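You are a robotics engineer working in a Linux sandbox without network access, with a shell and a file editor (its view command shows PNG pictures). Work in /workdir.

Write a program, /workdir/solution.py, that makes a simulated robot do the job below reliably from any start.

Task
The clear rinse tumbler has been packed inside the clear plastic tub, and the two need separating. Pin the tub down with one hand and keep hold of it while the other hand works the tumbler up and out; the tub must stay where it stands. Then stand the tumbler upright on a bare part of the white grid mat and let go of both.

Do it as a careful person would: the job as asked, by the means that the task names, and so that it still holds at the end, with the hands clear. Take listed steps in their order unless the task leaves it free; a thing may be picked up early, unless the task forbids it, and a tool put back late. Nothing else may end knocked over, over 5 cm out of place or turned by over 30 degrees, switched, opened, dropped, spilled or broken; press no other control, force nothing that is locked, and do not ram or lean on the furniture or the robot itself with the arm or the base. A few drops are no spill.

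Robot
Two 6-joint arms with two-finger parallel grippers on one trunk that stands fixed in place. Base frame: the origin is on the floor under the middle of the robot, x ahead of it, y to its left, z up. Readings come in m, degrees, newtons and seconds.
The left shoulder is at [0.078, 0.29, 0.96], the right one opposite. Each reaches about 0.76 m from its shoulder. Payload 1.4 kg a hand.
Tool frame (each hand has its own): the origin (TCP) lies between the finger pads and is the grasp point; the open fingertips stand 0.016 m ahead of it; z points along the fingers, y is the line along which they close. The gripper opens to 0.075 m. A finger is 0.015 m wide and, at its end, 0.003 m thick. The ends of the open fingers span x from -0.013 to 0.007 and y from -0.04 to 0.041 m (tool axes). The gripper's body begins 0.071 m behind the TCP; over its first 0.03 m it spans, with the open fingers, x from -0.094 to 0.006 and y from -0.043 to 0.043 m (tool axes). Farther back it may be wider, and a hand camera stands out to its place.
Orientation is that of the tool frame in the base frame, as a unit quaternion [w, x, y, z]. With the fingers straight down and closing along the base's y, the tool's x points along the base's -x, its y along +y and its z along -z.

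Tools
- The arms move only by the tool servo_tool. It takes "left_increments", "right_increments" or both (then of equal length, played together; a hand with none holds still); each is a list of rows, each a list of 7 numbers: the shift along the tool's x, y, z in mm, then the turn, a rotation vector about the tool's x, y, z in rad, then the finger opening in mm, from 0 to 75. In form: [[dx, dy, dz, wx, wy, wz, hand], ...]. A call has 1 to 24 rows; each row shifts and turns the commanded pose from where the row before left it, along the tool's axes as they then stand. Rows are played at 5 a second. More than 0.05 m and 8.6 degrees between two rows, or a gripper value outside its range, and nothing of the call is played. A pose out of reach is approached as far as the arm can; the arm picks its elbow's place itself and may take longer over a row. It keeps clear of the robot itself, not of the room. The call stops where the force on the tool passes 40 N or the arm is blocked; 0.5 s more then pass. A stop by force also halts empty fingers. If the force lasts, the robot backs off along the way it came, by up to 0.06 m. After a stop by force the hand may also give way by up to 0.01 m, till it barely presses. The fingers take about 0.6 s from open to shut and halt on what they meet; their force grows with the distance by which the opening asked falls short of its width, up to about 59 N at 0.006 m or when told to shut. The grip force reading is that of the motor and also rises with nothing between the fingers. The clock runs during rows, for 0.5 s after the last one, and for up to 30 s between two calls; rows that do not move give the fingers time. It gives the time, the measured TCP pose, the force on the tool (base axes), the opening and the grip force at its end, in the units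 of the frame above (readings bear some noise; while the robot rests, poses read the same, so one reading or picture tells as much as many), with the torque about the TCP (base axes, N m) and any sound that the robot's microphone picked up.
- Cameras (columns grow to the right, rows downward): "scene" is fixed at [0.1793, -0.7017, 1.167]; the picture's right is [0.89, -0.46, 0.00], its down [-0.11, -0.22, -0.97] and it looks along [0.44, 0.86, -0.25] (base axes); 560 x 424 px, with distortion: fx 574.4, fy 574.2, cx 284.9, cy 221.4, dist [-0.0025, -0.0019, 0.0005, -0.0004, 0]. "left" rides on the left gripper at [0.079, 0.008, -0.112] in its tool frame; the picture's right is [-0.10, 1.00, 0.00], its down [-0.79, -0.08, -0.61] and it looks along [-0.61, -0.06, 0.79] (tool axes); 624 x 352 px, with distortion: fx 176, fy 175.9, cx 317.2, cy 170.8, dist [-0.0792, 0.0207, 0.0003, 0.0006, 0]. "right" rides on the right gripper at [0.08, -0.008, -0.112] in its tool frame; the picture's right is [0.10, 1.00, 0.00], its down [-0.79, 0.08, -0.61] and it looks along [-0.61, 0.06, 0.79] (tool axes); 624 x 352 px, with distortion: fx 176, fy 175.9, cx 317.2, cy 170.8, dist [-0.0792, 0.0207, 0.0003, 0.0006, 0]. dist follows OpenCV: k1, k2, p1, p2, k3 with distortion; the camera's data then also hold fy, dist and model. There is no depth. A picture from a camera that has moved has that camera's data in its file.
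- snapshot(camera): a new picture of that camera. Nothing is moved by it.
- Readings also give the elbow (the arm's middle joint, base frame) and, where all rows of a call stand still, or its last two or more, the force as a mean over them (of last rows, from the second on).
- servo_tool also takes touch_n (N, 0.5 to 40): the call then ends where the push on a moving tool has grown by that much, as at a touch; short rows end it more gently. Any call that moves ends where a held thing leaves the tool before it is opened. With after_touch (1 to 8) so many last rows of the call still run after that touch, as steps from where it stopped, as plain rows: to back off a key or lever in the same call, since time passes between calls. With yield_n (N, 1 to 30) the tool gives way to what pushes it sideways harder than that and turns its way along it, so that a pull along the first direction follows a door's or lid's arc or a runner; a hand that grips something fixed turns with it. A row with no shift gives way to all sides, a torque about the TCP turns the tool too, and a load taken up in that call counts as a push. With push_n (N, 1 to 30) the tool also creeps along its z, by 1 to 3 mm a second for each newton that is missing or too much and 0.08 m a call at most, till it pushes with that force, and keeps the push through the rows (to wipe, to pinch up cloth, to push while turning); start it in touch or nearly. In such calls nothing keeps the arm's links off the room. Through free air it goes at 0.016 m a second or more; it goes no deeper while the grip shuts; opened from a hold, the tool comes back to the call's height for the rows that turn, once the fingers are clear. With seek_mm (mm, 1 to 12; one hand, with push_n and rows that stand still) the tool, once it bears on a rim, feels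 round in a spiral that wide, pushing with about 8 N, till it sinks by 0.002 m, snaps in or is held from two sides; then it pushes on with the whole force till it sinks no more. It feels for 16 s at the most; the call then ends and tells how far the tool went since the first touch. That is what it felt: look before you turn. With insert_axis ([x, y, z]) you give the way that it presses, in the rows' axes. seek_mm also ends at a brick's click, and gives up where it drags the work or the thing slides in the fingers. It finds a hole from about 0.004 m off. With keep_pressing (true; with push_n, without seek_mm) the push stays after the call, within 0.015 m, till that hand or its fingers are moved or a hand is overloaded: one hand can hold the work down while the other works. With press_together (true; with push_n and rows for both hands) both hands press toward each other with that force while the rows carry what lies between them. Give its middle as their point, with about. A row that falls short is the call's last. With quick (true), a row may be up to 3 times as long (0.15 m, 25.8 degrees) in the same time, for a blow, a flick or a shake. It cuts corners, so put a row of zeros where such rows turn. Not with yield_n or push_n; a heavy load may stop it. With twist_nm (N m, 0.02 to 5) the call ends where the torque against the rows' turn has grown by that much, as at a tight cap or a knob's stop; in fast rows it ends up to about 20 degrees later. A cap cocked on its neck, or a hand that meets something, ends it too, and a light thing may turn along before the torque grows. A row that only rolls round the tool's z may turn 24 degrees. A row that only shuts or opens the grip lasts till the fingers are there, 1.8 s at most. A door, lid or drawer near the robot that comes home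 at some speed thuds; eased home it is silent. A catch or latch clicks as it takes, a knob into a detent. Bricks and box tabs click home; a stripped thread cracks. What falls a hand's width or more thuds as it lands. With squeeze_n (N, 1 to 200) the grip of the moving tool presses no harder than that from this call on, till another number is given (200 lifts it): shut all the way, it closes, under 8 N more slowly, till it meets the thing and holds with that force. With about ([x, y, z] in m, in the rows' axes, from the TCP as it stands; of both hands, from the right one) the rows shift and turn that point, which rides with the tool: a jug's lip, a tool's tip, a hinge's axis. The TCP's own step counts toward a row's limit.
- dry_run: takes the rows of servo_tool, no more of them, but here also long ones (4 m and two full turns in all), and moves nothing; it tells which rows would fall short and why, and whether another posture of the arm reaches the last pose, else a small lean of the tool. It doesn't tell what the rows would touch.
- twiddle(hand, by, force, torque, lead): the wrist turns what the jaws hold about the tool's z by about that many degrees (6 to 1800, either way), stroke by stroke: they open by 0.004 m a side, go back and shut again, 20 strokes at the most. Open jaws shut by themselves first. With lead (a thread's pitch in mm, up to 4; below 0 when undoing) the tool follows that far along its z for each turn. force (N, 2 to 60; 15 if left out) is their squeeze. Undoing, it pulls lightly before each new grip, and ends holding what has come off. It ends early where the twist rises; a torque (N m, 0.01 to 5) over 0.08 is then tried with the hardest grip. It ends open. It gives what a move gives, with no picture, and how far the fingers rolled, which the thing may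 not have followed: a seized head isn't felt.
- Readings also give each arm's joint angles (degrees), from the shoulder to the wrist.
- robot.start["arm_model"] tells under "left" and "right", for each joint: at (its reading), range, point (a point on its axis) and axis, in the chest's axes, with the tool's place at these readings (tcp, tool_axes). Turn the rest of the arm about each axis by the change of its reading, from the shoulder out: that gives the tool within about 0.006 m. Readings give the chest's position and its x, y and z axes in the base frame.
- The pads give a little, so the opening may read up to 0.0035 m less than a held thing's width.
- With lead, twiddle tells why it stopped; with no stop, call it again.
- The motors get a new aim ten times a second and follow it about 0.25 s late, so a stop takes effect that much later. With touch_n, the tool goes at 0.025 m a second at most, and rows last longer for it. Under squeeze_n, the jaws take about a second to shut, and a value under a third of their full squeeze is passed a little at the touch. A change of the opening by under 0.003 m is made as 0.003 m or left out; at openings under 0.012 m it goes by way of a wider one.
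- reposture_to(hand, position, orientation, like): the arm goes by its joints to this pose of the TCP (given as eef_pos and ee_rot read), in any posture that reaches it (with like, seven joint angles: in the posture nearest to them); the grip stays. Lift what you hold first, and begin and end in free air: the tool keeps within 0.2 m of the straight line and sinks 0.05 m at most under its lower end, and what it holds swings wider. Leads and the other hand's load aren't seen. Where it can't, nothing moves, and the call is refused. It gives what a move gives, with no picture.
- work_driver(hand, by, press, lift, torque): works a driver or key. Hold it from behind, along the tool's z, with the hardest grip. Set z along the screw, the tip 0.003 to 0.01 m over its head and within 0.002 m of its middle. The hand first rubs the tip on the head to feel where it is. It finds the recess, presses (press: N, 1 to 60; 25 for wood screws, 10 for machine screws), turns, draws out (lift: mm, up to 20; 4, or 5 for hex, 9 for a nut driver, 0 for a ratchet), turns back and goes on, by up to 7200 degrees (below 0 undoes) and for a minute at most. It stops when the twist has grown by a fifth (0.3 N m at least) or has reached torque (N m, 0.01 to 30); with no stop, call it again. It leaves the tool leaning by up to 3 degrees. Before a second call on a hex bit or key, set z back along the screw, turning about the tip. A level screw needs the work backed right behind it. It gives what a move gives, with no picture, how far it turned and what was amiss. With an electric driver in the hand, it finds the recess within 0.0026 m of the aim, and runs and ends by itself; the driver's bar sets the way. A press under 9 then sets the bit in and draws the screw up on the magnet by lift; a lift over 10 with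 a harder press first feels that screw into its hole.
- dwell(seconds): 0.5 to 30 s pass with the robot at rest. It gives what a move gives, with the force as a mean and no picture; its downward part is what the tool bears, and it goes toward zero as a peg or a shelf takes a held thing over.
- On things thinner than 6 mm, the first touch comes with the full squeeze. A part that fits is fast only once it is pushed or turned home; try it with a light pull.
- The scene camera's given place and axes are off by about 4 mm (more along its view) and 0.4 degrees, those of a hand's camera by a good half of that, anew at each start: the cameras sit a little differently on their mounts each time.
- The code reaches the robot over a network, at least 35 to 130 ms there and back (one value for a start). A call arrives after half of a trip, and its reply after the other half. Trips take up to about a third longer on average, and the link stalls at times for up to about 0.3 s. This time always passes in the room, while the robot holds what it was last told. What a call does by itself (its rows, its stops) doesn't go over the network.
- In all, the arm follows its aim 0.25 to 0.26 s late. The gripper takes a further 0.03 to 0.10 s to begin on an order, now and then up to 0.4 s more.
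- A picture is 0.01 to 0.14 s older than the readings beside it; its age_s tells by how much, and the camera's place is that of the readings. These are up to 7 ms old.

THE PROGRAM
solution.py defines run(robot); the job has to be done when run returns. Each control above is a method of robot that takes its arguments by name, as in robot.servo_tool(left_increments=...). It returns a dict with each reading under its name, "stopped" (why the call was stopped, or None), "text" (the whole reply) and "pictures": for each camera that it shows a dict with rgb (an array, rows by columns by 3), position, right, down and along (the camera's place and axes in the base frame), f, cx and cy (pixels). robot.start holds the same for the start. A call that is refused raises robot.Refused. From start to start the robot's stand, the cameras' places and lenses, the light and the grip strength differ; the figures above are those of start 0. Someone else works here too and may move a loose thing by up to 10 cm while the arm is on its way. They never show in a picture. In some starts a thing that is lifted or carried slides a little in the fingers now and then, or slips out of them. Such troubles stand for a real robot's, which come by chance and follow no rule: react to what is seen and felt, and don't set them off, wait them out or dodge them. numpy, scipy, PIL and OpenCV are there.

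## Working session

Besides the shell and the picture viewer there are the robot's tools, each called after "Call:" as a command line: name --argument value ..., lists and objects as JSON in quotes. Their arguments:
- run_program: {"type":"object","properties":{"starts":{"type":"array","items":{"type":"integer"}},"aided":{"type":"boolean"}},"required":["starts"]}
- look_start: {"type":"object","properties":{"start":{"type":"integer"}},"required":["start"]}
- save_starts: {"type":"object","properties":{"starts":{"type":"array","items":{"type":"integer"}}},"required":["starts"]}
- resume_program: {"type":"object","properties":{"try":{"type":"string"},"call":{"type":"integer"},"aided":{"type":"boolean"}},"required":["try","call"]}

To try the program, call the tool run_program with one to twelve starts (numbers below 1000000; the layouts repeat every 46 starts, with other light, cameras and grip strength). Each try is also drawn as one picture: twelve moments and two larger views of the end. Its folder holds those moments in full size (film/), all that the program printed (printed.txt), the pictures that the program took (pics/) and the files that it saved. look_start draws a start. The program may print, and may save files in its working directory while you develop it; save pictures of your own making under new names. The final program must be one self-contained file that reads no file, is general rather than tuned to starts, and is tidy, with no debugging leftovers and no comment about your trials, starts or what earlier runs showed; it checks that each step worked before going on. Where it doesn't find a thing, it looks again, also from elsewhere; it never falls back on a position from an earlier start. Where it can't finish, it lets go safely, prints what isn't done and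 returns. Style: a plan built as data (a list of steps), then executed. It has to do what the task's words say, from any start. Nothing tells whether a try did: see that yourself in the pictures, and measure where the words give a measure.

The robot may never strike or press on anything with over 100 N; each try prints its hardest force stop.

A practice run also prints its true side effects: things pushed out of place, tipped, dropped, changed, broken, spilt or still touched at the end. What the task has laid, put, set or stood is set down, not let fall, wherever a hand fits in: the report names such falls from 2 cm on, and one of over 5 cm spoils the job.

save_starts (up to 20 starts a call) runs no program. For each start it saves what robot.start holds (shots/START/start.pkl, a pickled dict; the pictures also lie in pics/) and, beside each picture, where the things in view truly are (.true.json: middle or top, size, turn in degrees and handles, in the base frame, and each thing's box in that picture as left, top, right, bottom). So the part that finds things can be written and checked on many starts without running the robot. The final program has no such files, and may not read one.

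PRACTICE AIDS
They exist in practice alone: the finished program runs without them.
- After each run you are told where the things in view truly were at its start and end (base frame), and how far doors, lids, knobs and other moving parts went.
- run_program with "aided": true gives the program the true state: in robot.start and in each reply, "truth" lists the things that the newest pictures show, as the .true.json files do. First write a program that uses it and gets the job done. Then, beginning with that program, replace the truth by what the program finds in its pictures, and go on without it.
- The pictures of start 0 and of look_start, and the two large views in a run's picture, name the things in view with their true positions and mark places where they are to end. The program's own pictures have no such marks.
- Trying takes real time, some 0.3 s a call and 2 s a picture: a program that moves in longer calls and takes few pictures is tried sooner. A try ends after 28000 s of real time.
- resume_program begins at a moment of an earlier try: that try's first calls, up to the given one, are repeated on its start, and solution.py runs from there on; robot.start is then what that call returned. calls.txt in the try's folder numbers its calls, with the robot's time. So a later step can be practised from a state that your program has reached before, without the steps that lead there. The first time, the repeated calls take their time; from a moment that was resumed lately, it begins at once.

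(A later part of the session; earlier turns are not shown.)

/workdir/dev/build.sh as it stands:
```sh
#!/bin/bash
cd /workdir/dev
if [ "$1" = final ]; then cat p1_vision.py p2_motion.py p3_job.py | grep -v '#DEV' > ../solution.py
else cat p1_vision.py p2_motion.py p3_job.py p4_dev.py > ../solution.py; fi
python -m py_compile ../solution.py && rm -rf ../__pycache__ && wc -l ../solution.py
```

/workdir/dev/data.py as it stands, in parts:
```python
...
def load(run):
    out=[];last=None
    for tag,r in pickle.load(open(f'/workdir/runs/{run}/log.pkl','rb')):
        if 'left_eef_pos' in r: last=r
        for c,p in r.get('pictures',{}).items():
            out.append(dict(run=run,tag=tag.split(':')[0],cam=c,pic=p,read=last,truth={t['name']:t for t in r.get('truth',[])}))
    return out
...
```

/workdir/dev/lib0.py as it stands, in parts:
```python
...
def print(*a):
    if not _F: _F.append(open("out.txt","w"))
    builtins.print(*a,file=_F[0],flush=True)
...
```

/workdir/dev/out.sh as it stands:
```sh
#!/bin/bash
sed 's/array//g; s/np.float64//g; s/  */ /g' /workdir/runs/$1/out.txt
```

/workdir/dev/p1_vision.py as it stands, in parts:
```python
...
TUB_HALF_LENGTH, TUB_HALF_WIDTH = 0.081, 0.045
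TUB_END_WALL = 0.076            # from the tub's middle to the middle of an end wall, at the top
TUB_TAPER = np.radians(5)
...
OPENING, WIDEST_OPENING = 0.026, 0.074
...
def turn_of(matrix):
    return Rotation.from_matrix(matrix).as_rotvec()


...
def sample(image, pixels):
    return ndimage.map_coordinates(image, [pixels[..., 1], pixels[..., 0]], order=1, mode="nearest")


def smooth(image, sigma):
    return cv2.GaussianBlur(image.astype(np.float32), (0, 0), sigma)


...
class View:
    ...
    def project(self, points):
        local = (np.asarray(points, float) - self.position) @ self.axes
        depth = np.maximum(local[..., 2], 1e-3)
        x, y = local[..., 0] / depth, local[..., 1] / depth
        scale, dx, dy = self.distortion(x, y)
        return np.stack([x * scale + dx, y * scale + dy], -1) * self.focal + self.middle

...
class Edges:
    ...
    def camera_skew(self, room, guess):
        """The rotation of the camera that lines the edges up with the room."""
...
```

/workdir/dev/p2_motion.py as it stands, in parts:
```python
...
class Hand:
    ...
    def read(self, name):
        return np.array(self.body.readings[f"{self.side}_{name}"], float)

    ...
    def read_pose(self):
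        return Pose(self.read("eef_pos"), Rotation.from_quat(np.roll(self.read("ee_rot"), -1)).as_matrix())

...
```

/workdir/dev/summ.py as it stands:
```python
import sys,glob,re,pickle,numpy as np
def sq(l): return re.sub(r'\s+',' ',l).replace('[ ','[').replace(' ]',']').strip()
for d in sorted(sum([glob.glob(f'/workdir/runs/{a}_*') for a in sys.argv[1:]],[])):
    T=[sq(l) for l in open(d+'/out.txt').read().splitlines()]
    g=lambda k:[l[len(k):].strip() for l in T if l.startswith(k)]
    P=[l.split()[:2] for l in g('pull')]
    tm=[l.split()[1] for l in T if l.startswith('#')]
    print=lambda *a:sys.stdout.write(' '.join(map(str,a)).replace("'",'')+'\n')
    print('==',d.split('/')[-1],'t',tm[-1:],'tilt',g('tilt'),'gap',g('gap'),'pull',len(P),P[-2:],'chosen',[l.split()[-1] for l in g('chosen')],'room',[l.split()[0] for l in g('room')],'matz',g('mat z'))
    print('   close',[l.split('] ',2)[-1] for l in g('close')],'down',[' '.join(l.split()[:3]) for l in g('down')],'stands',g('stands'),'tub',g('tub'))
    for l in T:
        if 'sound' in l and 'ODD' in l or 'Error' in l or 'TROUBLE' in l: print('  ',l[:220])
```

```bash
cd /workdir && python - <<'E'
import pickle,numpy as np
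L=pickle.load(open('runs/037_start232/log.pkl','rb'))
last=None
for k,r in L:
    if k.endswith('servo_tool'): last=r
    if k.endswith('snapshot'):
        s=list(r['pictures'])[0]
        print(k,[x for x in r if x not in('pictures',)][:4], (np.array(r.get(s+'_eef_pos',[0]*3))-last[s+'_eef_pos'])*1000)
E
grep -n "def look\b\|def look(" -A8 dev/p2_motion.py; grep -n "class Hand" -A16 dev/p2_motion.py; grep -n "class Edges" -B8 dev/p1_vision.py; grep -n "the tumbler$" -B6 dev/p1_vision.py
```

```text
find the tumbler:snapshot ['stopped', 'text', 'taken', 'truth'] [-389.9 -138.7 -971.2]
find a bare part of the mat:snapshot ['stopped', 'text', 'taken', 'truth'] [-390.3 -139.7 -969.7]
find a bare part of the mat:snapshot ['stopped', 'text', 'taken', 'truth'] [-494.6 -216.9 -921.1]
reach for the tumbler:snapshot ['stopped', 'text', 'taken', 'truth'] [-440.4  -83.  -950.7]
reach for the tumbler:snapshot ['stopped', 'text', 'taken', 'truth'] [-437.6  -76.9 -903.3]
pin the tub:snapshot ['stopped', 'text', 'taken', 'truth'] [-430.6   59.3 -919.9]
pin the tub:snapshot ['stopped', 'text', 'taken', 'truth'] [-436.3   47.4 -905.3]
carry it to the mat:snapshot ['stopped', 'text', 'taken', 'truth'] [-505.7 -169.1 -933.4]
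set it down:snapshot ['stopped', 'text', 'taken', 'truth'] [-571.1 -251.5 -886.3]
let go of the tumbler:snapshot ['stopped', 'text', 'taken', 'truth'] [-537.1 -254.4 -944. ]
make sure that the tub is where it stood:snapshot ['stopped', 'text', 'taken', 'truth'] [-437.5   46.8 -911.3]
214:    def look(self):
215-        view = View(self.body.robot.snapshot(camera=self.side)["pictures"][self.side])
216-        self.skew = Edges(view).camera_skew(self.body.room, self.skew)
217-        view.swing(self.skew, self.pose.position)
218-        say('   look', self.side, 'skew', np.degrees(turn_of(self.skew)).round(1))  #DEV
219-        return view
220-
221-
222-class Body:
71:class Hand:
72-    """One hand with its camera. Its poses are meant as that camera sees them, once levelled.
73-
74-    The joints are soft, so each command leads the wanted angles by the joints' friction, by what
75-    the load will bend them, and by a bias that is learnt from where the earlier moves ended.
76-    """
77-
78-    def __init__(self, body, side):
79-        self.body, self.side = body, side
80-        self.sign = 1 if side == "left" else -1
81-        self.arm = Arm(body.readings, side)
82-        self.skew = np.eye(3)
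83-        self.opening = OPENING
84-        self.start_afresh()
85-
86-    def read(self, name):
87-        return np.array(self.body.readings[f"{self.side}_{name}"], float)
188-    def plan(self, z, centre, reach, step):
189-        """A square grid of points on a level plane, and where they lie in the picture."""
190-        offsets = np.arange(-reach, reach, step)
191-        x, y = np.meshgrid(centre[0] + offsets, centre[1] + offsets, indexing="ij")
192-        points = np.stack([x, y, np.full_like(x, z)], -1)
193-        return points, self.project(points)
194-
195-
196:class Edges:
239-
240-        start = turn_of(guess)
241-        fits = [refine(start + nudge) for nudge in np.vstack([np.zeros(3), 0.07 * np.eye(3), -0.07 * np.eye(3)])]
242-        return turn(max(fits, key=lambda skew: self.support(turn(-skew) @ room, 0.007)))
243-
244-
245:# ---------------------------------------------------------------------------------- the tumbler
```

```bash
cd /workdir && mkdir -p dev/bak2 && cp dev/p[1-4]*.py dev/bak2/ && python - <<'E'
p='dev/p1_vision.py'
s=open(p).read()
s=s.replace('''        return points, self.project(points)


class Edges:''','''        return points, self.project(points)

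    def finger_offset(self, tool):
        """Where along the tool's y the middle between the fingertips appears: they mirror each other there."""
        step = 0.0002
        y, z = np.meshgrid(np.arange(-150, 151) * step, np.arange(-0.02, 0.0155, 0.001))
        pixels = self.project(tool.position + np.stack([0 * y, y, z], -1) @ tool.rotation.T)
        slope = np.gradient(sample(smooth(self.tone, 0.7), pixels), axis=1)
        return step / 2 * min(range(-70, 71), key=lambda shift: (slope * np.roll(slope[:, ::-1], shift, 1)).sum())


class Edges:''')
s=s.replace("TUB_END_WALL = 0.076            #","TUB_END_WALL = 0.0775           #")
open(p,'w').write(s)
p='dev/p2_motion.py'
s=open(p).read()
s=s.replace('''        self.skew = np.eye(3)
        self.opening = OPENING
''','''        self.skew = np.eye(3)
        self.mount_errors = []      # of the camera, across the fingers
        self.opening = OPENING
''')
s=s.replace('''        self.skew = Edges(view).camera_skew(self.body.room, self.skew)
''','''        if self.opening == OPENING:
            self.mount_errors.append(view.finger_offset(self.read_pose))
        view.position -= np.median(self.mount_errors or [0]) * self.read_pose.rotation[:, 1]
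        self.skew = Edges(view).camera_skew(self.body.room, self.skew)
''')
s=s.replace("np.degrees(turn_of(self.skew)).round(1))  #DEV","np.degrees(turn_of(self.skew)).round(1), np.round(self.mount_errors[-1:], 4))  #DEV")
open(p,'w').write(s)
E
dev/build.sh; grep -n "TUB_END_WALL" solution.py
```

```text
1184 ../solution.py
31:TUB_END_WALL = 0.0775           # from the tub's middle to the middle of an end wall, at the top
833:        rim = self.tub.foot + TUB_END_WALL * self.tub.length_axis + TUB_HEIGHT * UP
```

Call:
run_program --starts '[232,150,141,140,128,132,160,154]' --aided true

```text
start 232: the program ran to its end; ended at 112 s after 60 calls; force stops 0; side effects: none; picture: runs/038_start232/film.png
truly, at the start (base frame, m): box for scraps middle [0.445, 0.02, 0.79], turned 90.0 degrees; brush glass middle [0.445, 0.045, 0.811], turned 90.0 degrees; grid mat middle [0.654, 0.099, 0.761], turned 90.0 degrees; lid middle [0.37, -0.22, 0.773], turned 90.0 degrees; lid of the pale pink ink cube middle [0.603, 0.31, 0.778], turned 102.0 degrees; pale pink ink cube middle [0.603, 0.31, 0.772], turned 102.0 degrees; sealed pack of lily dies middle [0.613, 0.346, 0.762], turned 86.0 degrees
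truly, at the end (base frame, m): box for scraps middle [0.446, 0.024, 0.79], turned 90.0 degrees; brush glass middle [0.567, 0.218, 0.808], turned 82.0 degrees; grid mat middle [0.654, 0.099, 0.761], turned 90.0 degrees; lid of the pale pink ink cube middle [0.603, 0.31, 0.778], turned 102.0 degrees; pale pink ink cube middle [0.603, 0.31, 0.772], turned 102.0 degrees; sealed pack of lily dies middle [0.613, 0.346, 0.762], turned 86.0 degrees; lid middle [0.37, -0.22, 0.773], turned 90.0 degrees; oblong acrylic block middle [0.688, 0.202, 0.767], turned 82.0 degrees; solid lily stamp middle [0.655, 0.378, 0.763], turned 22.0 degrees; lid of the blush ink cube middle [0.646, -0.157, 0.776], turned 60.0 degrees; blush ink cube middle [0.646, -0.157, 0.77], turned 60.0 degrees; lily shading stamp middle [0.722, 0.37, 0.775], turned -66.0 degrees; square acrylic block middle [0.721, 0.37, 0.768], turned 114.0 degrees; long border stamp middle [0.762, 0.256, 0.765], turned 62.0 degrees; bud cluster stamp middle [0.782, 0.243, 0.764], turned 62.0 degrees; sheet of card with two stamped lilies middle [0.686, 0.045, 0.762], its own corners [[0.824, -0.065, 0.762], [0.827, 0.151, 0.762], [0.548, 0.155, 0.762], [0.544, -0.06, 0.762]], 100% lying open
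truly, parts that move: lid of the clear case of red inks turns from 0 (shut) to 150 (open) degrees: -0 at the start, -0 to -0 on the way, -0 at the end; clear door of the stamping platform turns from 0 (shut) to 170 (open) degrees: -0.3 at the start, -0.3 to -0.3 on the way, -0.3 at the end
The tumbler stands on the mat and the tub is where it stood.

start 150: the program ran to its end; ended at 116 s after 61 calls; force stops 0; side effects: none; picture: runs/038_start150/film.png
truly, at the start (base frame, m): box for scraps middle [0.445, 0.02, 0.79], turned 90.0 degrees; brush glass middle [0.445, 0.045, 0.811], turned 90.0 degrees; grid mat middle [0.654, 0.1, 0.761], turned 90.0 degrees; lid middle [0.37, -0.22, 0.773], turned 90.0 degrees; lid of the pale pink ink cube middle [0.603, 0.31, 0.778], turned 102.0 degrees; pale pink ink cube middle [0.603, 0.31, 0.772], turned 102.0 degrees
truly, at the end (base frame, m): box for scraps middle [0.446, 0.02, 0.79], turned 90.0 degrees; brush glass middle [0.556, 0.229, 0.808], turned 77.0 degrees; grid mat middle [0.654, 0.1, 0.761], turned 90.0 degrees; lid of the pale pink ink cube middle [0.603, 0.31, 0.778], turned 102.0 degrees; pale pink ink cube middle [0.603, 0.31, 0.772], turned 102.0 degrees; lid middle [0.37, -0.22, 0.773], turned 90.0 degrees; sealed pack of lily dies middle [0.613, 0.347, 0.762], turned 86.0 degrees; oblong acrylic block middle [0.688, 0.202, 0.767], turned 83.0 degrees; solid lily stamp middle [0.655, 0.378, 0.763], turned 22.0 degrees; lid of the blush ink cube middle [0.646, -0.156, 0.776], turned 60.0 degrees; blush ink cube middle [0.646, -0.156, 0.77], turned 60.0 degrees; lily shading stamp middle [0.721, 0.37, 0.775], turned -66.0 degrees; square acrylic block middle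 [0.721, 0.37, 0.768], turned 114.0 degrees; sheet of card with two stamped lilies middle [0.686, 0.045, 0.762], its own corners [[0.824, -0.065, 0.762], [0.827, 0.151, 0.762], [0.548, 0.156, 0.762], [0.544, -0.06, 0.762]], 100% lying open; lid of the clear case of red inks middle [0.689, -0.181, 0.781], turned to -0.0 degrees (shut 0.0, open 150.0); clear case of red inks middle [0.681, -0.176, 0.766], turned 60.0 degrees
truly, parts that move: lid of the clear case of red inks turns from 0 (shut) to 150 (open) degrees: -0 at the start, -0 to -0 on the way, -0 at the end; clear door of the stamping platform turns from 0 (shut) to 170 (open) degrees: -0.3 at the start, -0.3 to -0.3 on the way, -0.3 at the end
The tumbler stands on the mat and the tub is where it stood.

start 141: the program ran to its end; ended at 103 s after 57 calls; force stops 0; side effects: none; picture: runs/038_start141/film.png
truly, at the start (base frame, m): box for scraps middle [0.445, -0.08, 0.79], turned 90.0 degrees; brush glass middle [0.445, -0.055, 0.811], turned 90.0 degrees; grid mat middle [0.654, -0.001, 0.761], turned 90.0 degrees; lid middle [0.37, -0.32, 0.773], turned 90.0 degrees; lid of the pale pink ink cube middle [0.603, 0.21, 0.778], turned 102.0 degrees; lid of the blush ink cube middle [0.646, -0.257, 0.776], turned 60.0 degrees; pale pink ink cube middle [0.603, 0.21, 0.772], turned 102.0 degrees; blush ink cube middle [0.646, -0.257, 0.77], turned 60.0 degrees
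truly, at the end (base frame, m): box for scraps middle [0.448, -0.079, 0.79], turned 90.0 degrees; brush glass middle [0.565, 0.118, 0.808], turned 80.0 degrees; grid mat middle [0.654, -0.001, 0.761], turned 90.0 degrees; lid of the pale pink ink cube middle [0.603, 0.21, 0.778], turned 102.0 degrees; pale pink ink cube middle [0.603, 0.21, 0.772], turned 102.0 degrees; sealed pack of lily dies middle [0.613, 0.246, 0.762], turned 86.0 degrees; lid middle [0.37, -0.32, 0.773], turned 90.0 degrees; oblong acrylic block middle [0.688, 0.102, 0.767], turned 82.0 degrees; solid lily stamp middle [0.655, 0.278, 0.763], turned 22.0 degrees; lid of the blush ink cube middle [0.646, -0.257, 0.776], turned 60.0 degrees; lily shading stamp middle [0.722, 0.27, 0.775], turned -66.0 degrees; blush ink cube middle [0.646, -0.257, 0.77], turned 60.0 degrees; square acrylic block middle [0.721, 0.27, 0.768], turned 114.0 degrees; long border stamp middle [0.762, 0.156, 0.765], turned 62.0 degrees; bud cluster stamp middle [0.782, 0.143, 0.764], turned 62.0 degrees; short border stamp middle [0.78, 0.112, 0.764], turned 152.0 degrees
truly, parts that move: lid of the clear case of red inks turns from 0 (shut) to 150 (open) degrees: -0 at the start, -0 to -0 on the way, -0 at the end; clear door of the stamping platform turns from 0 (shut) to 170 (open) degrees: -0.3 at the start, -0.3 to -0.3 on the way, -0.3 at the end
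The tumbler stands on the mat and the tub is where it stood.

start 140: the program ran to its end; ended at 107 s after 58 calls; force stops 0; side effects: none; picture: runs/038_start140/film.png
truly, at the start (base frame, m): box for scraps middle [0.445, 0.02, 0.79], turned 90.0 degrees; brush glass middle [0.445, 0.045, 0.811], turned 90.0 degrees; grid mat middle [0.654, 0.099, 0.761], turned 90.0 degrees; lid middle [0.37, -0.22, 0.773], turned 90.0 degrees; lid of the pale pink ink cube middle [0.603, 0.31, 0.778], turned 102.0 degrees; pale pink ink cube middle [0.603, 0.31, 0.772], turned 102.0 degrees; sealed pack of lily dies middle [0.613, 0.346, 0.762], turned 86.0 degrees
truly, at the end (base frame, m): box for scraps middle [0.447, 0.022, 0.79], turned 90.0 degrees; brush glass middle [0.567, 0.218, 0.808], turned 87.0 degrees; grid mat middle [0.654, 0.099, 0.761], turned 90.0 degrees; lid of the pale pink ink cube middle [0.603, 0.31, 0.778], turned 102.0 degrees; pale pink ink cube middle [0.603, 0.31, 0.772], turned 102.0 degrees; sealed pack of lily dies middle [0.613, 0.346, 0.762], turned 86.0 degrees; lid middle [0.37, -0.22, 0.773], turned 90.0 degrees; oblong acrylic block middle [0.688, 0.202, 0.767], turned 82.0 degrees; solid lily stamp middle [0.655, 0.378, 0.763], turned 22.0 degrees; lid of the blush ink cube middle [0.646, -0.157, 0.776], turned 60.0 degrees; blush ink cube middle [0.646, -0.157, 0.77], turned 60.0 degrees; lily shading stamp middle [0.722, 0.37, 0.775], turned -66.0 degrees; square acrylic block middle [0.721, 0.37, 0.768], turned 114.0 degrees; long border stamp middle [0.762, 0.256, 0.765], turned 62.0 degrees; bud cluster stamp middle [0.782, 0.243, 0.764], turned 62.0 degrees; sheet of card with two stamped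 lilies middle [0.686, 0.045, 0.762], its own corners [[0.824, -0.065, 0.762], [0.827, 0.151, 0.762], [0.548, 0.155, 0.762], [0.544, -0.06, 0.762]], 100% lying open
truly, parts that move: lid of the clear case of red inks turns from 0 (shut) to 150 (open) degrees: -0 at the start, -0 to -0 on the way, -0 at the end; clear door of the stamping platform turns from 0 (shut) to 170 (open) degrees: -0.3 at the start, -0.3 to -0.3 on the way, -0.3 at the end
The tumbler stands on the mat and the tub is where it stood.

start 128: the program ran to its end; ended at 116 s after 63 calls; force stops 0; side effects: none; picture: runs/038_start128/film.png
truly, at the start (base frame, m): box for scraps middle [0.445, -0.03, 0.79], turned 90.0 degrees; brush glass middle [0.445, -0.005, 0.811], turned 90.0 degrees; grid mat middle [0.654, 0.049, 0.761], turned 90.0 degrees; lid middle [0.37, -0.27, 0.773], turned 90.0 degrees; lid of the pale pink ink cube middle [0.603, 0.26, 0.778], turned 102.0 degrees
truly, at the end (base frame, m): box for scraps middle [0.444, -0.029, 0.79], turned 91.0 degrees; brush glass middle [0.571, 0.17, 0.808], turned 81.0 degrees; grid mat middle [0.654, 0.049, 0.761], turned 90.0 degrees; lid of the pale pink ink cube middle [0.603, 0.26, 0.778], turned 102.0 degrees; pale pink ink cube middle [0.603, 0.26, 0.772], turned 102.0 degrees; lid middle [0.37, -0.27, 0.773], turned 90.0 degrees; sealed pack of lily dies middle [0.613, 0.296, 0.762], turned 86.0 degrees; oblong acrylic block middle [0.688, 0.152, 0.767], turned 82.0 degrees; solid lily stamp middle [0.655, 0.328, 0.763], turned 22.0 degrees; lid of the blush ink cube middle [0.646, -0.207, 0.776], turned 60.0 degrees; blush ink cube middle [0.646, -0.207, 0.77], turned 60.0 degrees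; lily shading stamp middle [0.722, 0.32, 0.775], turned -66.0 degrees; square acrylic block middle [0.721, 0.32, 0.768], turned 114.0 degrees; long border stamp middle [0.762, 0.206, 0.765], turned 62.0 degrees; sheet of card with two stamped lilies middle [0.686, -0.005, 0.762], its own corners [[0.824, -0.115, 0.762], [0.827, 0.101, 0.762], [0.548, 0.105, 0.762], [0.544, -0.11, 0.762]], 100% lying open; lid of the clear case of red inks middle [0.689, -0.231, 0.781], turned to -0.0 degrees (shut 0.0, open 150.0)
truly, parts that move: lid of the clear case of red inks turns from 0 (shut) to 150 (open) degrees: -0 at the start, -0 to -0 on the way, -0 at the end; clear door of the stamping platform turns from 0 (shut) to 170 (open) degrees: -0.3 at the start, -0.3 to -0.3 on the way, -0.3 at the end
The tumbler stands on the mat and the tub is where it stood.

start 132: the program ran to its end; ended at 115 s after 61 calls; force stops 0; side effects: none; picture: runs/038_start132/film.png
truly, at the start (base frame, m): box for scraps middle [0.445, -0.03, 0.79], turned 90.0 degrees; brush glass middle [0.445, -0.005, 0.811], turned 90.0 degrees; grid mat middle [0.654, 0.05, 0.761], turned 90.0 degrees; lid middle [0.37, -0.27, 0.773], turned 90.0 degrees; lid of the blush ink cube middle [0.646, -0.206, 0.776], turned 60.0 degrees; blush ink cube middle [0.646, -0.206, 0.77], turned 60.0 degrees; bar magnet middle [0.492, -0.461, 0.769], turned 90.0 degrees; lid of the pale pink ink cube middle [0.603, 0.26, 0.778], turned 102.0 degrees
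truly, at the end (base frame, m): box for scraps middle [0.443, -0.031, 0.79], turned 93.0 degrees; brush glass middle [0.565, 0.166, 0.808], turned 96.0 degrees; grid mat middle [0.654, 0.05, 0.761], turned 90.0 degrees; lid of the pale pink ink cube middle [0.603, 0.26, 0.778], turned 102.0 degrees; pale pink ink cube middle [0.603, 0.26, 0.772], turned 102.0 degrees; sealed pack of lily dies middle [0.613, 0.297, 0.762], turned 86.0 degrees; lid middle [0.37, -0.27, 0.773], turned 90.0 degrees; oblong acrylic block middle [0.688, 0.152, 0.767], turned 83.0 degrees; solid lily stamp middle [0.655, 0.328, 0.763], turned 22.0 degrees; lid of the blush ink cube middle [0.646, -0.206, 0.776], turned 60.0 degrees; lily shading stamp middle [0.721, 0.32, 0.775], turned -66.0 degrees; blush ink cube middle [0.646, -0.206, 0.77], turned 60.0 degrees; square acrylic block middle [0.721, 0.32, 0.768], turned 114.0 degrees; long border stamp middle [0.762, 0.206, 0.765], turned 62.0 degrees; bud cluster stamp middle [0.782, 0.193, 0.764], turned 62.0 degrees; short border stamp middle [0.78, 0.162, 0.764], turned 152.0 degrees
truly, parts that move: lid of the clear case of red inks turns from 0 (shut) to 150 (open) degrees: -0 at the start, -0 to -0 on the way, -0 at the end; clear door of the stamping platform turns from 0 (shut) to 170 (open) degrees: -0.3 at the start, -0.3 to -0.3 on the way, -0.3 at the end
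The tumbler stands on the mat and the tub is where it stood.

start 160: the program ran to its end; ended at 111 s after 59 calls; force stops 0; side effects: none; picture: runs/038_start160/film.png
truly, at the start (base frame, m): box for scraps middle [0.445, 0.02, 0.79], turned 90.0 degrees; brush glass middle [0.445, 0.045, 0.811], turned 90.0 degrees; grid mat middle [0.654, 0.1, 0.761], turned 90.0 degrees; lid middle [0.37, -0.22, 0.773], turned 90.0 degrees; lid of the pale pink ink cube middle [0.603, 0.31, 0.778], turned 102.0 degrees; pale pink ink cube middle [0.603, 0.31, 0.772], turned 102.0 degrees; sealed pack of lily dies middle [0.613, 0.347, 0.762], turned 86.0 degrees
truly, at the end (base frame, m): box for scraps middle [0.45, 0.025, 0.79], turned 89.0 degrees; brush glass middle [0.571, 0.22, 0.808], turned 80.0 degrees; grid mat middle [0.654, 0.1, 0.761], turned 90.0 degrees; lid of the pale pink ink cube middle [0.603, 0.31, 0.778], turned 102.0 degrees; pale pink ink cube middle [0.603, 0.31, 0.772], turned 102.0 degrees; sealed pack of lily dies middle [0.613, 0.347, 0.762], turned 86.0 degrees; lid middle [0.37, -0.22, 0.773], turned 90.0 degrees; oblong acrylic block middle [0.688, 0.202, 0.767], turned 83.0 degrees; solid lily stamp middle [0.654, 0.378, 0.763], turned 22.0 degrees; lily shading stamp middle [0.721, 0.37, 0.775], turned -66.0 degrees; lid of the blush ink cube middle [0.646, -0.156, 0.776], turned 60.0 degrees; square acrylic block middle [0.721, 0.37, 0.768], turned 114.0 degrees; blush ink cube middle [0.646, -0.156, 0.77], turned 60.0 degrees; long border stamp middle [0.762, 0.256, 0.765], turned 62.0 degrees; bud cluster stamp middle [0.782, 0.243, 0.764], turned 62.0 degrees; short border stamp middle [0.78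, 0.212, 0.764], turned 152.0 degrees
truly, parts that move: lid of the clear case of red inks turns from 0 (shut) to 150 (open) degrees: -0 at the start, -0 to -0 on the way, -0 at the end; clear door of the stamping platform turns from 0 (shut) to 170 (open) degrees: -0.3 at the start, -0.3 to -0.3 on the way, -0.3 at the end
The tumbler stands on the mat and the tub is where it stood.

start 154: the program ran to its end; ended at 112 s after 58 calls; force stops 0; side effects: none; picture: runs/038_start154/film.png
truly, at the start (base frame, m): box for scraps middle [0.395, -0.03, 0.79], turned 90.0 degrees; brush glass middle [0.395, -0.005, 0.811], turned 90.0 degrees; grid mat middle [0.604, 0.05, 0.761], turned 90.0 degrees; lid middle [0.32, -0.27, 0.773], turned 90.0 degrees; lid of the pale pink ink cube middle [0.553, 0.26, 0.778], turned 102.0 degrees; pale pink ink cube middle [0.553, 0.26, 0.772], turned 102.0 degrees; lid of the blush ink cube middle [0.596, -0.206, 0.776], turned 60.0 degrees; blush ink cube middle [0.596, -0.206, 0.77], turned 60.0 degrees; sealed pack of lily dies middle [0.563, 0.297, 0.762], turned 86.0 degrees; lid of the clear case of red inks middle [0.639, -0.231, 0.781], turned to -0.0 degrees (shut 0.0, open 150.0); clear case of red inks middle [0.631, -0.226, 0.766], turned 60.0 degrees; oblong acrylic block middle [0.638, 0.152, 0.767], turned 83.0 degrees; bar magnet middle [0.442, -0.461, 0.769], turned 90.0 degrees; solid lily stamp middle [0.604, 0.328, 0.763], turned 22.0 degrees; lid of the vermilion ink cube middle [0.656, -0.241, 0.776], turned 150.0 degrees; sheet of card with two stamped lilies middle [0.636, -0.004, 0.762], its own corners [[0.774, -0.114, 0.762], [0.777, 0.101, 0.762], [0.498, 0.106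, 0.762], [0.494, -0.11, 0.762]], 100% lying open
truly, at the end (base frame, m): box for scraps middle [0.396, -0.028, 0.79], turned 90.0 degrees; brush glass middle [0.523, 0.169, 0.808], turned 97.0 degrees; grid mat middle [0.604, 0.05, 0.761], turned 90.0 degrees; lid of the pale pink ink cube middle [0.553, 0.26, 0.778], turned 102.0 degrees; pale pink ink cube middle [0.553, 0.26, 0.772], turned 102.0 degrees; sealed pack of lily dies middle [0.563, 0.297, 0.762], turned 86.0 degrees; lid middle [0.32, -0.27, 0.773], turned 90.0 degrees; oblong acrylic block middle [0.638, 0.152, 0.767], turned 83.0 degrees; solid lily stamp middle [0.605, 0.328, 0.763], turned 22.0 degrees; lid of the blush ink cube middle [0.596, -0.206, 0.776], turned 60.0 degrees; blush ink cube middle [0.596, -0.206, 0.77], turned 60.0 degrees; lily shading stamp middle [0.671, 0.32, 0.775], turned -66.0 degrees; square acrylic block middle [0.671, 0.32, 0.768], turned 114.0 degrees; long border stamp middle [0.712, 0.206, 0.765], turned 62.0 degrees; bud cluster stamp middle [0.732, 0.193, 0.764], turned 62.0 degrees; sheet of card with two stamped lilies middle [0.636, -0.004, 0.762], its own corners [[0.774, -0.115, 0.762], [0.777, 0.101, 0.762], [0.498, 0.106, 0.762], [0.494, -0.11, 0.762]], 100% lying open
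truly, parts that move: lid of the clear case of red inks turns from 0 (shut) to 150 (open) degrees: -0 at the start, -0 to -0 on the way, -0 at the end; clear door of the stamping platform turns from 0 (shut) to 170 (open) degrees: -0.3 at the start, -0.3 to -0.3 on the way, -0.3 at the end
The tumbler stands on the mat and the tub is where it stood.
```

```bash
cd /workdir && dev/build.sh final; python dev/drift2.py 038; python dev/summ.py 038 | cut -c1-260; dev/out.sh 038_start150 | grep -A22 "STEP carry" | cut -c1-200 | sed 's/bru\[/[/; s/ t0//g'
```

```text
1108 ../solution.py
038_start128    0,0,0    0,0,0    0,0,0   2,1,-2   -3,0,2   0,-1,0    0,1,1    0,0,0 = [-1.  1.  1.] 2.2
038_start132    0,0,0   -2,1,3    0,0,0    0,0,0  -1,-2,0    1,0,0    0,0,0    0,0,0 = [-2. -1.  3.] 3.2
038_start140    0,0,0   0,-1,0    1,0,0   1,1,-1   -1,0,1    0,0,0    1,0,0    0,2,0 = [2. 2. 0.] 2.8
038_start141    0,0,0   2,1,-2    0,0,1   3,1,-3  -3,-1,4    0,0,0    1,0,0    0,0,0 = [3. 1. 0.] 5.4
038_start150    0,0,0   0,-1,0   0,-1,0   2,1,-3   -2,0,3    1,0,0    0,1,0    0,0,0 = [1. 0. 0.] 2.2
038_start154    0,0,0    0,0,0    0,0,0    1,0,0    0,1,0    0,0,0    0,1,0    0,0,0 = [1. 2. 0.] 2.2
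038_start160    0,0,0   2,2,-1    0,0,0   3,1,-2   -2,0,2    0,0,0    2,2,0    0,0,0 = [ 5.  5. -1.] 7.1
038_start232    0,0,0    0,1,0    1,1,0   1,0,-2   -2,0,2    0,0,0    0,1,0    1,1,0 = [1. 4. 0.] 4.1
            before    pinch    press     take     draw    carry   unload     open
[ 0.   0.   0.   0.   0.5  0.   0.   0.   0.   1.5  1.  -2.  -2.   0.   2.   0.   0.   0.   0.   1.   0.   0.   0.   0.   1.   1.5  0.   3. ]
[ 0.   0.   0.   0.2  0.4  0.   0.2  0.   0.1  1.6  0.6 -1.6 -1.8 -0.2  1.8  0.2 -0.1  0.   0.5  0.8  0.1  0.1  0.4  0.   1.2  1.8  0.4  3.7]
[0.  0.  0.  1.2 1.  1.3 0.4 0.5 0.3 1.  0.5 1.1 1.  0.8 1.3 0.4 0.3 0.  0.7 0.7 0.3 0.3 0.7 0.  2.  1.9 1.1 1.7]
== 038_start128 t [115.9] tilt [32.0] gap [48] pull 14 [[5.0, 19.5], [5.0, 28.5]] chosen [0.0585] room [0.0509] matz [0.7691 0.7665]
   close [0.89 [0.4 -0.4 -1.3], 0.77 [4. 13.5 -3.6], 0.76 [0.4 0.9 3.1]] down [3 2.0 1.2, 8 2.9 1.3, 13 5.6 4.6, 18 6.5 8.5] stands [[-3.6 2. 1.1] 0.0] tub [fit [0.4413 -0.0297 0.7629] [-0.01 -1.] 0.74, fit [0.44 -0.0315 0.7648] [-0. -1.] 0.73, [-4.5 0. 0.] 0.
== 038_start132 t [114.9] tilt [32.0] gap [48] pull 14 [[5.0, 15.4], [5.0, 22.0]] chosen [0.0599] room [0.0565] matz [0.7717 0.7693]
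   close [0.95 [-0.7 -0.7 -1.2], 0.86 [-3. 15.6 -2.5], 0.87 [0.3 0.6 3.]] down [3 -0.2 -0.4, 8 1.8 2.7, 13 5.2 7.3] stands [[-0.1 -3.4 1.6] 0.0] tub [fit [0.4439 -0.0318 0.7668] [-0.009 -1.] 0.74, fit [0.4425 -0.0364 0.7694] [-0. -1.] 0.73, [-5.5 -2. 0.] 0.79]
== 038_start140 t [106.7] tilt [32.0] gap [63] pull 11 [[5.0, 14.9], [5.0, 22.5]] chosen [0.06] room [0.0569] matz [0.7712 0.7678]
   close [1.0 [-0.6 -0.3 -1.], 0.83 [1.3 10.7 -12.1], 0.83 [0.3 0.4 0.4]] down [3 1.0 3.8, 8 3.0 5.8, 13 4.1 10.4, 18 8.1 15.0] stands [[6.3 0. 3.1] 3.2] tub [fit [0.4458 0.0164 0.7646] [-0.019 -1.] 0.69, fit [0.4447 0.0136 0.7689] [-0.001 -1.] 0.72, [-2.5 0.5
== 038_start141 t [103.3] tilt [32.0] gap [48] pull 10 [[6.0, 9.4], [7.0, 23.5]] chosen [0.0587] room [0.053] matz [0.7675 0.7637]
   close [0.96 [-0.8 0. -0.6], 0.82 [2.4 5.7 -5.2], 0.84 [0.3 1.3 0.1]] down [3 0.0 -0.2, 8 0.9 2.7, 13 3.1 7.3, 18 5.9 11.7] stands [[-6.8 0.1 2.7] 0.0] tub [fit [0.4421 -0.0799 0.7615] [-0.017 -1.] 0.7, fit [0.4435 -0.0824 0.7617] [0. -1.] 0.69, [-4.5 -1. 0.
== 038_start150 t [116.1] tilt [32.0] gap [54] pull 11 [[7.0, 17.1], [7.0, 23.9]] chosen [0.06] room [0.0518] matz [0.7602 0.7589]
   close [0.91 [0.1 1.2 -1.2], 0.81 [4.7 -6.3 2.5], 0.81 [0.1 -1.5 1.5]] down [3 -0.5 -0.3, 8 1.1 3.2, 13 2.1 7.1, 18 4.0 10.1, 23 4.5 14.0, 28 6.1 18.9] stands [[-0.2 9.8 -0.3] 4.3] tub [fit [0.4422 0.0201 0.7597] [0.003 -1.] 0.66, fit [0.443 0.0229 0.7573] [
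== 038_start154 t [112.1] tilt [32.0] gap [39] pull 15 [[6.0, 21.5], [6.0, 31.3]] chosen [0.06] room [0.0553] matz [0.7658 0.7628]
   close [0.88 [0.4 0.6 -1.2], 0.84 [-0.6 1.9 -2.7]] down [3 2.7 2.0, 8 5.7 6.7] stands [[7. 1. -0.3] 0.0] tub [fit [0.397 -0.0309 0.7599] [0.028 -1.] 0.6, fit [0.3952 -0.0346 0.7622] [-0. -1.] 0.6, [-2.5 1.5 0.] 0.58]
== 038_start160 t [110.6] tilt [32.0] gap [63] pull 13 [[6.0, 12.1], [7.0, 24.1]] chosen [0.0571] room [0.0541] matz [0.7701 0.7661]
   close [0.86 [0.8 0.4 -0.6], 0.79 [2.3 6.8 -3.9], 0.78 [-0.1 0.2 0.8]] down [3 0.8 0.3, 8 2.9 2.7, 13 5.0 7.3] stands [[-0.7 3.3 0.9] 0.0] tub [fit [0.4429 0.0171 0.7629] [-0.018 -1.] 0.67, fit [0.4432 0.017 0.764] [-0.006 -1.] 0.7, [2.5 1.5 0.] 0.59]
== 038_start232 t [111.5] tilt [32.0] gap [63] pull 13 [[5.0, 21.7], [5.0, 30.0]] chosen [0.0589] room [0.055] matz [0.7743 0.7715]
   close [0.97 [-0.2 -0.5 -1.2], 0.74 [6.2 10.9 -13.1], 0.78 [-0.3 0.6 0.6]] down [3 0.7 2.1, 8 1.2 3.9, 13 3.9 8.6, 18 6.0 13.0] stands [[-4.9 0.7 1.7] 0.0] tub [fit [0.4425 0.017 0.7697] [-0.024 -1.] 0.7, fit [0.4408 0.0138 0.7716] [-0.017 -1.] 0.68, [-4. 3.
STEP carry it to the mat
 #38 79.7 l move [0.4977 0.174 0.9553] e[ 0.6 -1.3 -1.8] [ 0. 0.2 -0.1] F[-6.4, 1.7, -5.1] w0.0022 g54.3 [0.494, 0.135, 0.899] y77.0 t6 box[0.445, 0.019, 0.79] y90.0
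 look left skew [-0.4 -1.2 1. ] [0.0019]
 room 0.0518 0.7604 [0.56 0.2215 0.7604]
 #40 82.5 l move [0.556 0.2559 0.9578] e[-1.1 0.6 0.7] [-0.2 -0.1 -0.1] F[2.2, 0.5, -1.5] w0.0022 g54.1 [0.555, 0.221, 0.895] y77.0 t7 box[0.446, 0.019, 0.79] y90.0
STEP set it down
 #41 84.1 l move [0.5571 0.2553 0.914 ] e[-0. -0. 1.1] [0.3 0. 0.2] F[-0.4, 0.0, 0.1] w0.0022 g54.0 [0.557, 0.223, 0.851] y78.0 t7 box[0.446, 0.019, 0.79] y90.0
 look left skew [-1.2 -1.4 0.7] [0.0019]
 mat z 0.7602 0.7589
 #43 86.3 l move [0.557 0.256 0.894] e[-0.1 0.7 -0.2] [-0.4 0.1 -0.2] F[0.3, 1.3, -0.4] w0.0022 g54.1 [0.556, 0.223, 0.831] y78.0 t7 box[0.446, 0.019, 0.79] y90.0
 #44 88.7 l move [0.5576 0.2557 0.8759] e[ 0.5 0.4 -0.3] [ 0. -0.2 0.1] F[1.5, 0.7, -0.9] w0.0022 g53.8 [0.557, 0.224, 0.813] y78.0 t7 box[0.446, 0.019, 0.79] y90.0
 down 3 -0.5 -0.3 [0.557, 0.224, 0.813] y
 #45 90.4 l move [0.558 0.2558 0.8744] e[0.9 0.5 3.2] [ 0.1 -0.3 0.1] F[-0.1, 0.4, 0.7] w0.0022 g53.8 [0.557, 0.224, 0.812] y78.0 t7 box[0.446, 0.019, 0.79] y90.0
 down 8 1.1 3.2 [0.557, 0.224, 0.812] y
 #46 92.2 l move [0.5588 0.2566 0.8733] e[1.7 1.3 7.1] [ 0.4 -0.5 0.3] F[-0.8, 1.4, 1.7] w0.0022 g54.3 [0.558, 0.225, 0.812] y77.0 t7 box[0.446, 0.019, 0.79] y90.0
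 down 13 2.1 7.1 [0.558, 0.225, 0.812] y
 #47 94.2 l move [0.5615 0.2602 0.8713] e[ 4.4 4.9 10.1] [ 0.9 -1.6 0.7] F[0.2, -0.2, 3.6] w0.0022 g54.1 [0.559, 0.227, 0.811] y77.0 t6 box[0.446, 0.019, 0.79] y90.0
 down 18 4.0 10.1 [0.559, 0.227, 0.811] y
 #48 96.5 l move [0.5626 0.2612 0.8702] e[ 5.5 5.9 14. ] [ 1.2 -1.8 0.8] F[-4.0, 1.1, 4.1] w0.0022 g54.3 [0.56, 0.227, 0.811] y76.0 t6 box[0.446, 0.019, 0.79] y90.0
 down 23 4.5 14.0 [0.56, 0.227, 0.811] y7
 #49 98.9 l move [0.5654 0.2621 0.8701] e[ 8.3 6.8 18.9] [ 1.3 -2.8 1. ] F[0.2, 0.9, 5.7] w0.0022 g54.1 [0.562, 0.228, 0.812] y76.0 t7 box[0.446, 0.019, 0.79] y90.0
 down 28 6.1 18.9 [0.562, 0.228, 0.812] y
 #50 100.2 l move [0.5656 0.2642 0.8698] e[ 0.2 2.1 -0.3] [ 0.5 -0.1 0.3] F[0.3, 0.8, 3.3] w0.0022 g53.9 [0.562, 0.228, 0.812] y77.0 t7 box[0.446, 0.019, 0.79] y90.0
```

```bash
cd /workdir && python - <<'E'
import pickle,numpy as np
L=pickle.load(open('runs/038_start150/log.pkl','rb'))
seen={}
for k,r in L:
    if k!='note':
        for x in r.get('truth',[]) or []: seen[x['name']]=x
for n in ('grid mat','brush glass','pale pink ink cube','sealed pack of lily dies','oblong acrylic block','sheet of card with two stamped lilies'): print(seen.get(n))
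E
```

```text
{'name': 'grid mat', 'centre': [0.654, 0.1, 0.761], 'size': [0.402, 0.303, 0.002], 'yaw': 90.0, 'tilt': 0, 'foot_top_z': [0.76, 0.762]}
{'name': 'brush glass', 'centre': [0.556, 0.229, 0.808], 'size': [0.08, 0.078, 0.092], 'yaw': 77.0, 'tilt': 0, 'foot_top_z': [0.762, 0.854]}
{'name': 'pale pink ink cube', 'centre': [0.603, 0.31, 0.772], 'size': [0.032, 0.032, 0.017], 'yaw': 102.0, 'tilt': 1, 'foot_top_z': [0.763, 0.781]}
{'name': 'sealed pack of lily dies', 'centre': [0.613, 0.347, 0.762], 'size': [0.098, 0.196, 0.002], 'yaw': 86.0, 'tilt': 1, 'foot_top_z': [0.76, 0.764]}
{'name': 'oblong acrylic block', 'centre': [0.688, 0.202, 0.767], 'size': [0.062, 0.089, 0.011], 'yaw': 83.0, 'tilt': 0, 'foot_top_z': [0.762, 0.773]}
{'name': 'sheet of card with two stamped lilies', 'centre': [0.686, 0.045, 0.762], 'corners': [[0.548, 0.156, 0.762], [0.544, -0.06, 0.762], [0.824, -0.065, 0.762], [0.827, 0.151, 0.762]], 'top_z': 0.762, 'own_corners': [[0.824, -0.065, 0.762], [0.827, 0.151, 0.762], [0.548, 0.156, 0.762], [0.544, -0.06, 0.762]], 'lies_open': 1.0}
```

View /workdir/runs/038_start150/film.png

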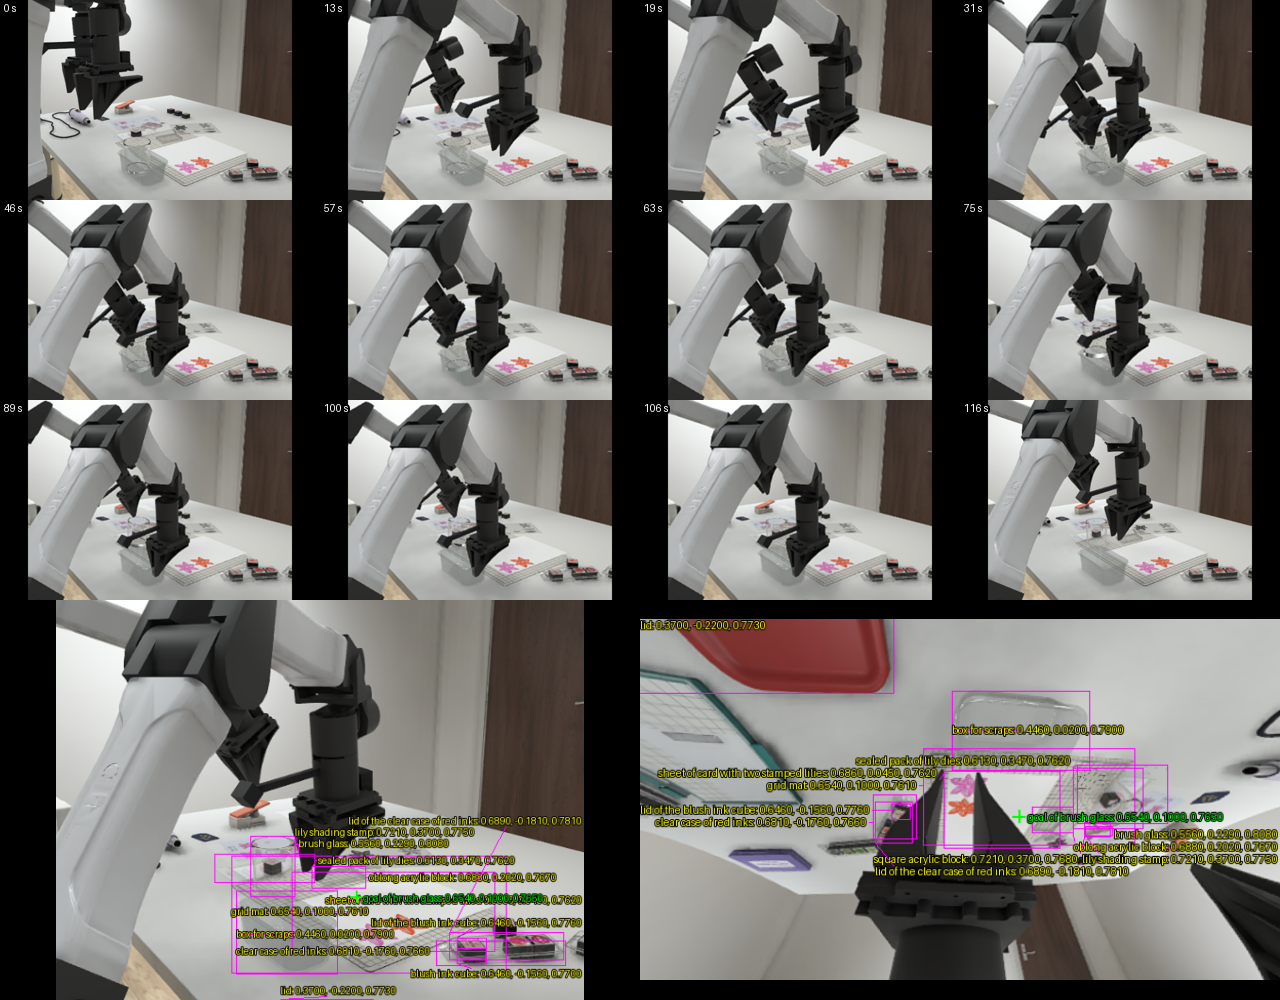

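```bash
cd /workdir && dev/build.sh final && cp solution.py dev/final_candidate_2.py && diff dev/final_candidate_1.py solution.py; awk 'length > 120' solution.py; grep -n "DEV\|open(\|pickle\|truth" solution.py
```

```text
1108 ../solution.py
31c31
< TUB_END_WALL = 0.076            # from the tub's middle to the middle of an end wall, at the top
---
> TUB_END_WALL = 0.0775           # from the tub's middle to the middle of an end wall, at the top
194a195,202
>     def finger_offset(self, tool):
>         """Where along the tool's y the middle between the fingertips appears: they mirror each other there."""
>         step = 0.0002
>         y, z = np.meshgrid(np.arange(-150, 151) * step, np.arange(-0.02, 0.0155, 0.001))
>         pixels = self.project(tool.position + np.stack([0 * y, y, z], -1) @ tool.rotation.T)
>         slope = np.gradient(sample(smooth(self.tone, 0.7), pixels), axis=1)
>         return step / 2 * min(range(-70, 71), key=lambda shift: (slope * np.roll(slope[:, ::-1], shift, 1)).sum())
> 
588a597
>         self.mount_errors = []      # of the camera, across the fingers
718a728,730
>         if self.opening == OPENING:
>             self.mount_errors.append(view.finger_offset(self.read_pose))
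>         view.position -= np.median(self.mount_errors or [0]) * self.read_pose.rotation[:, 1]
```

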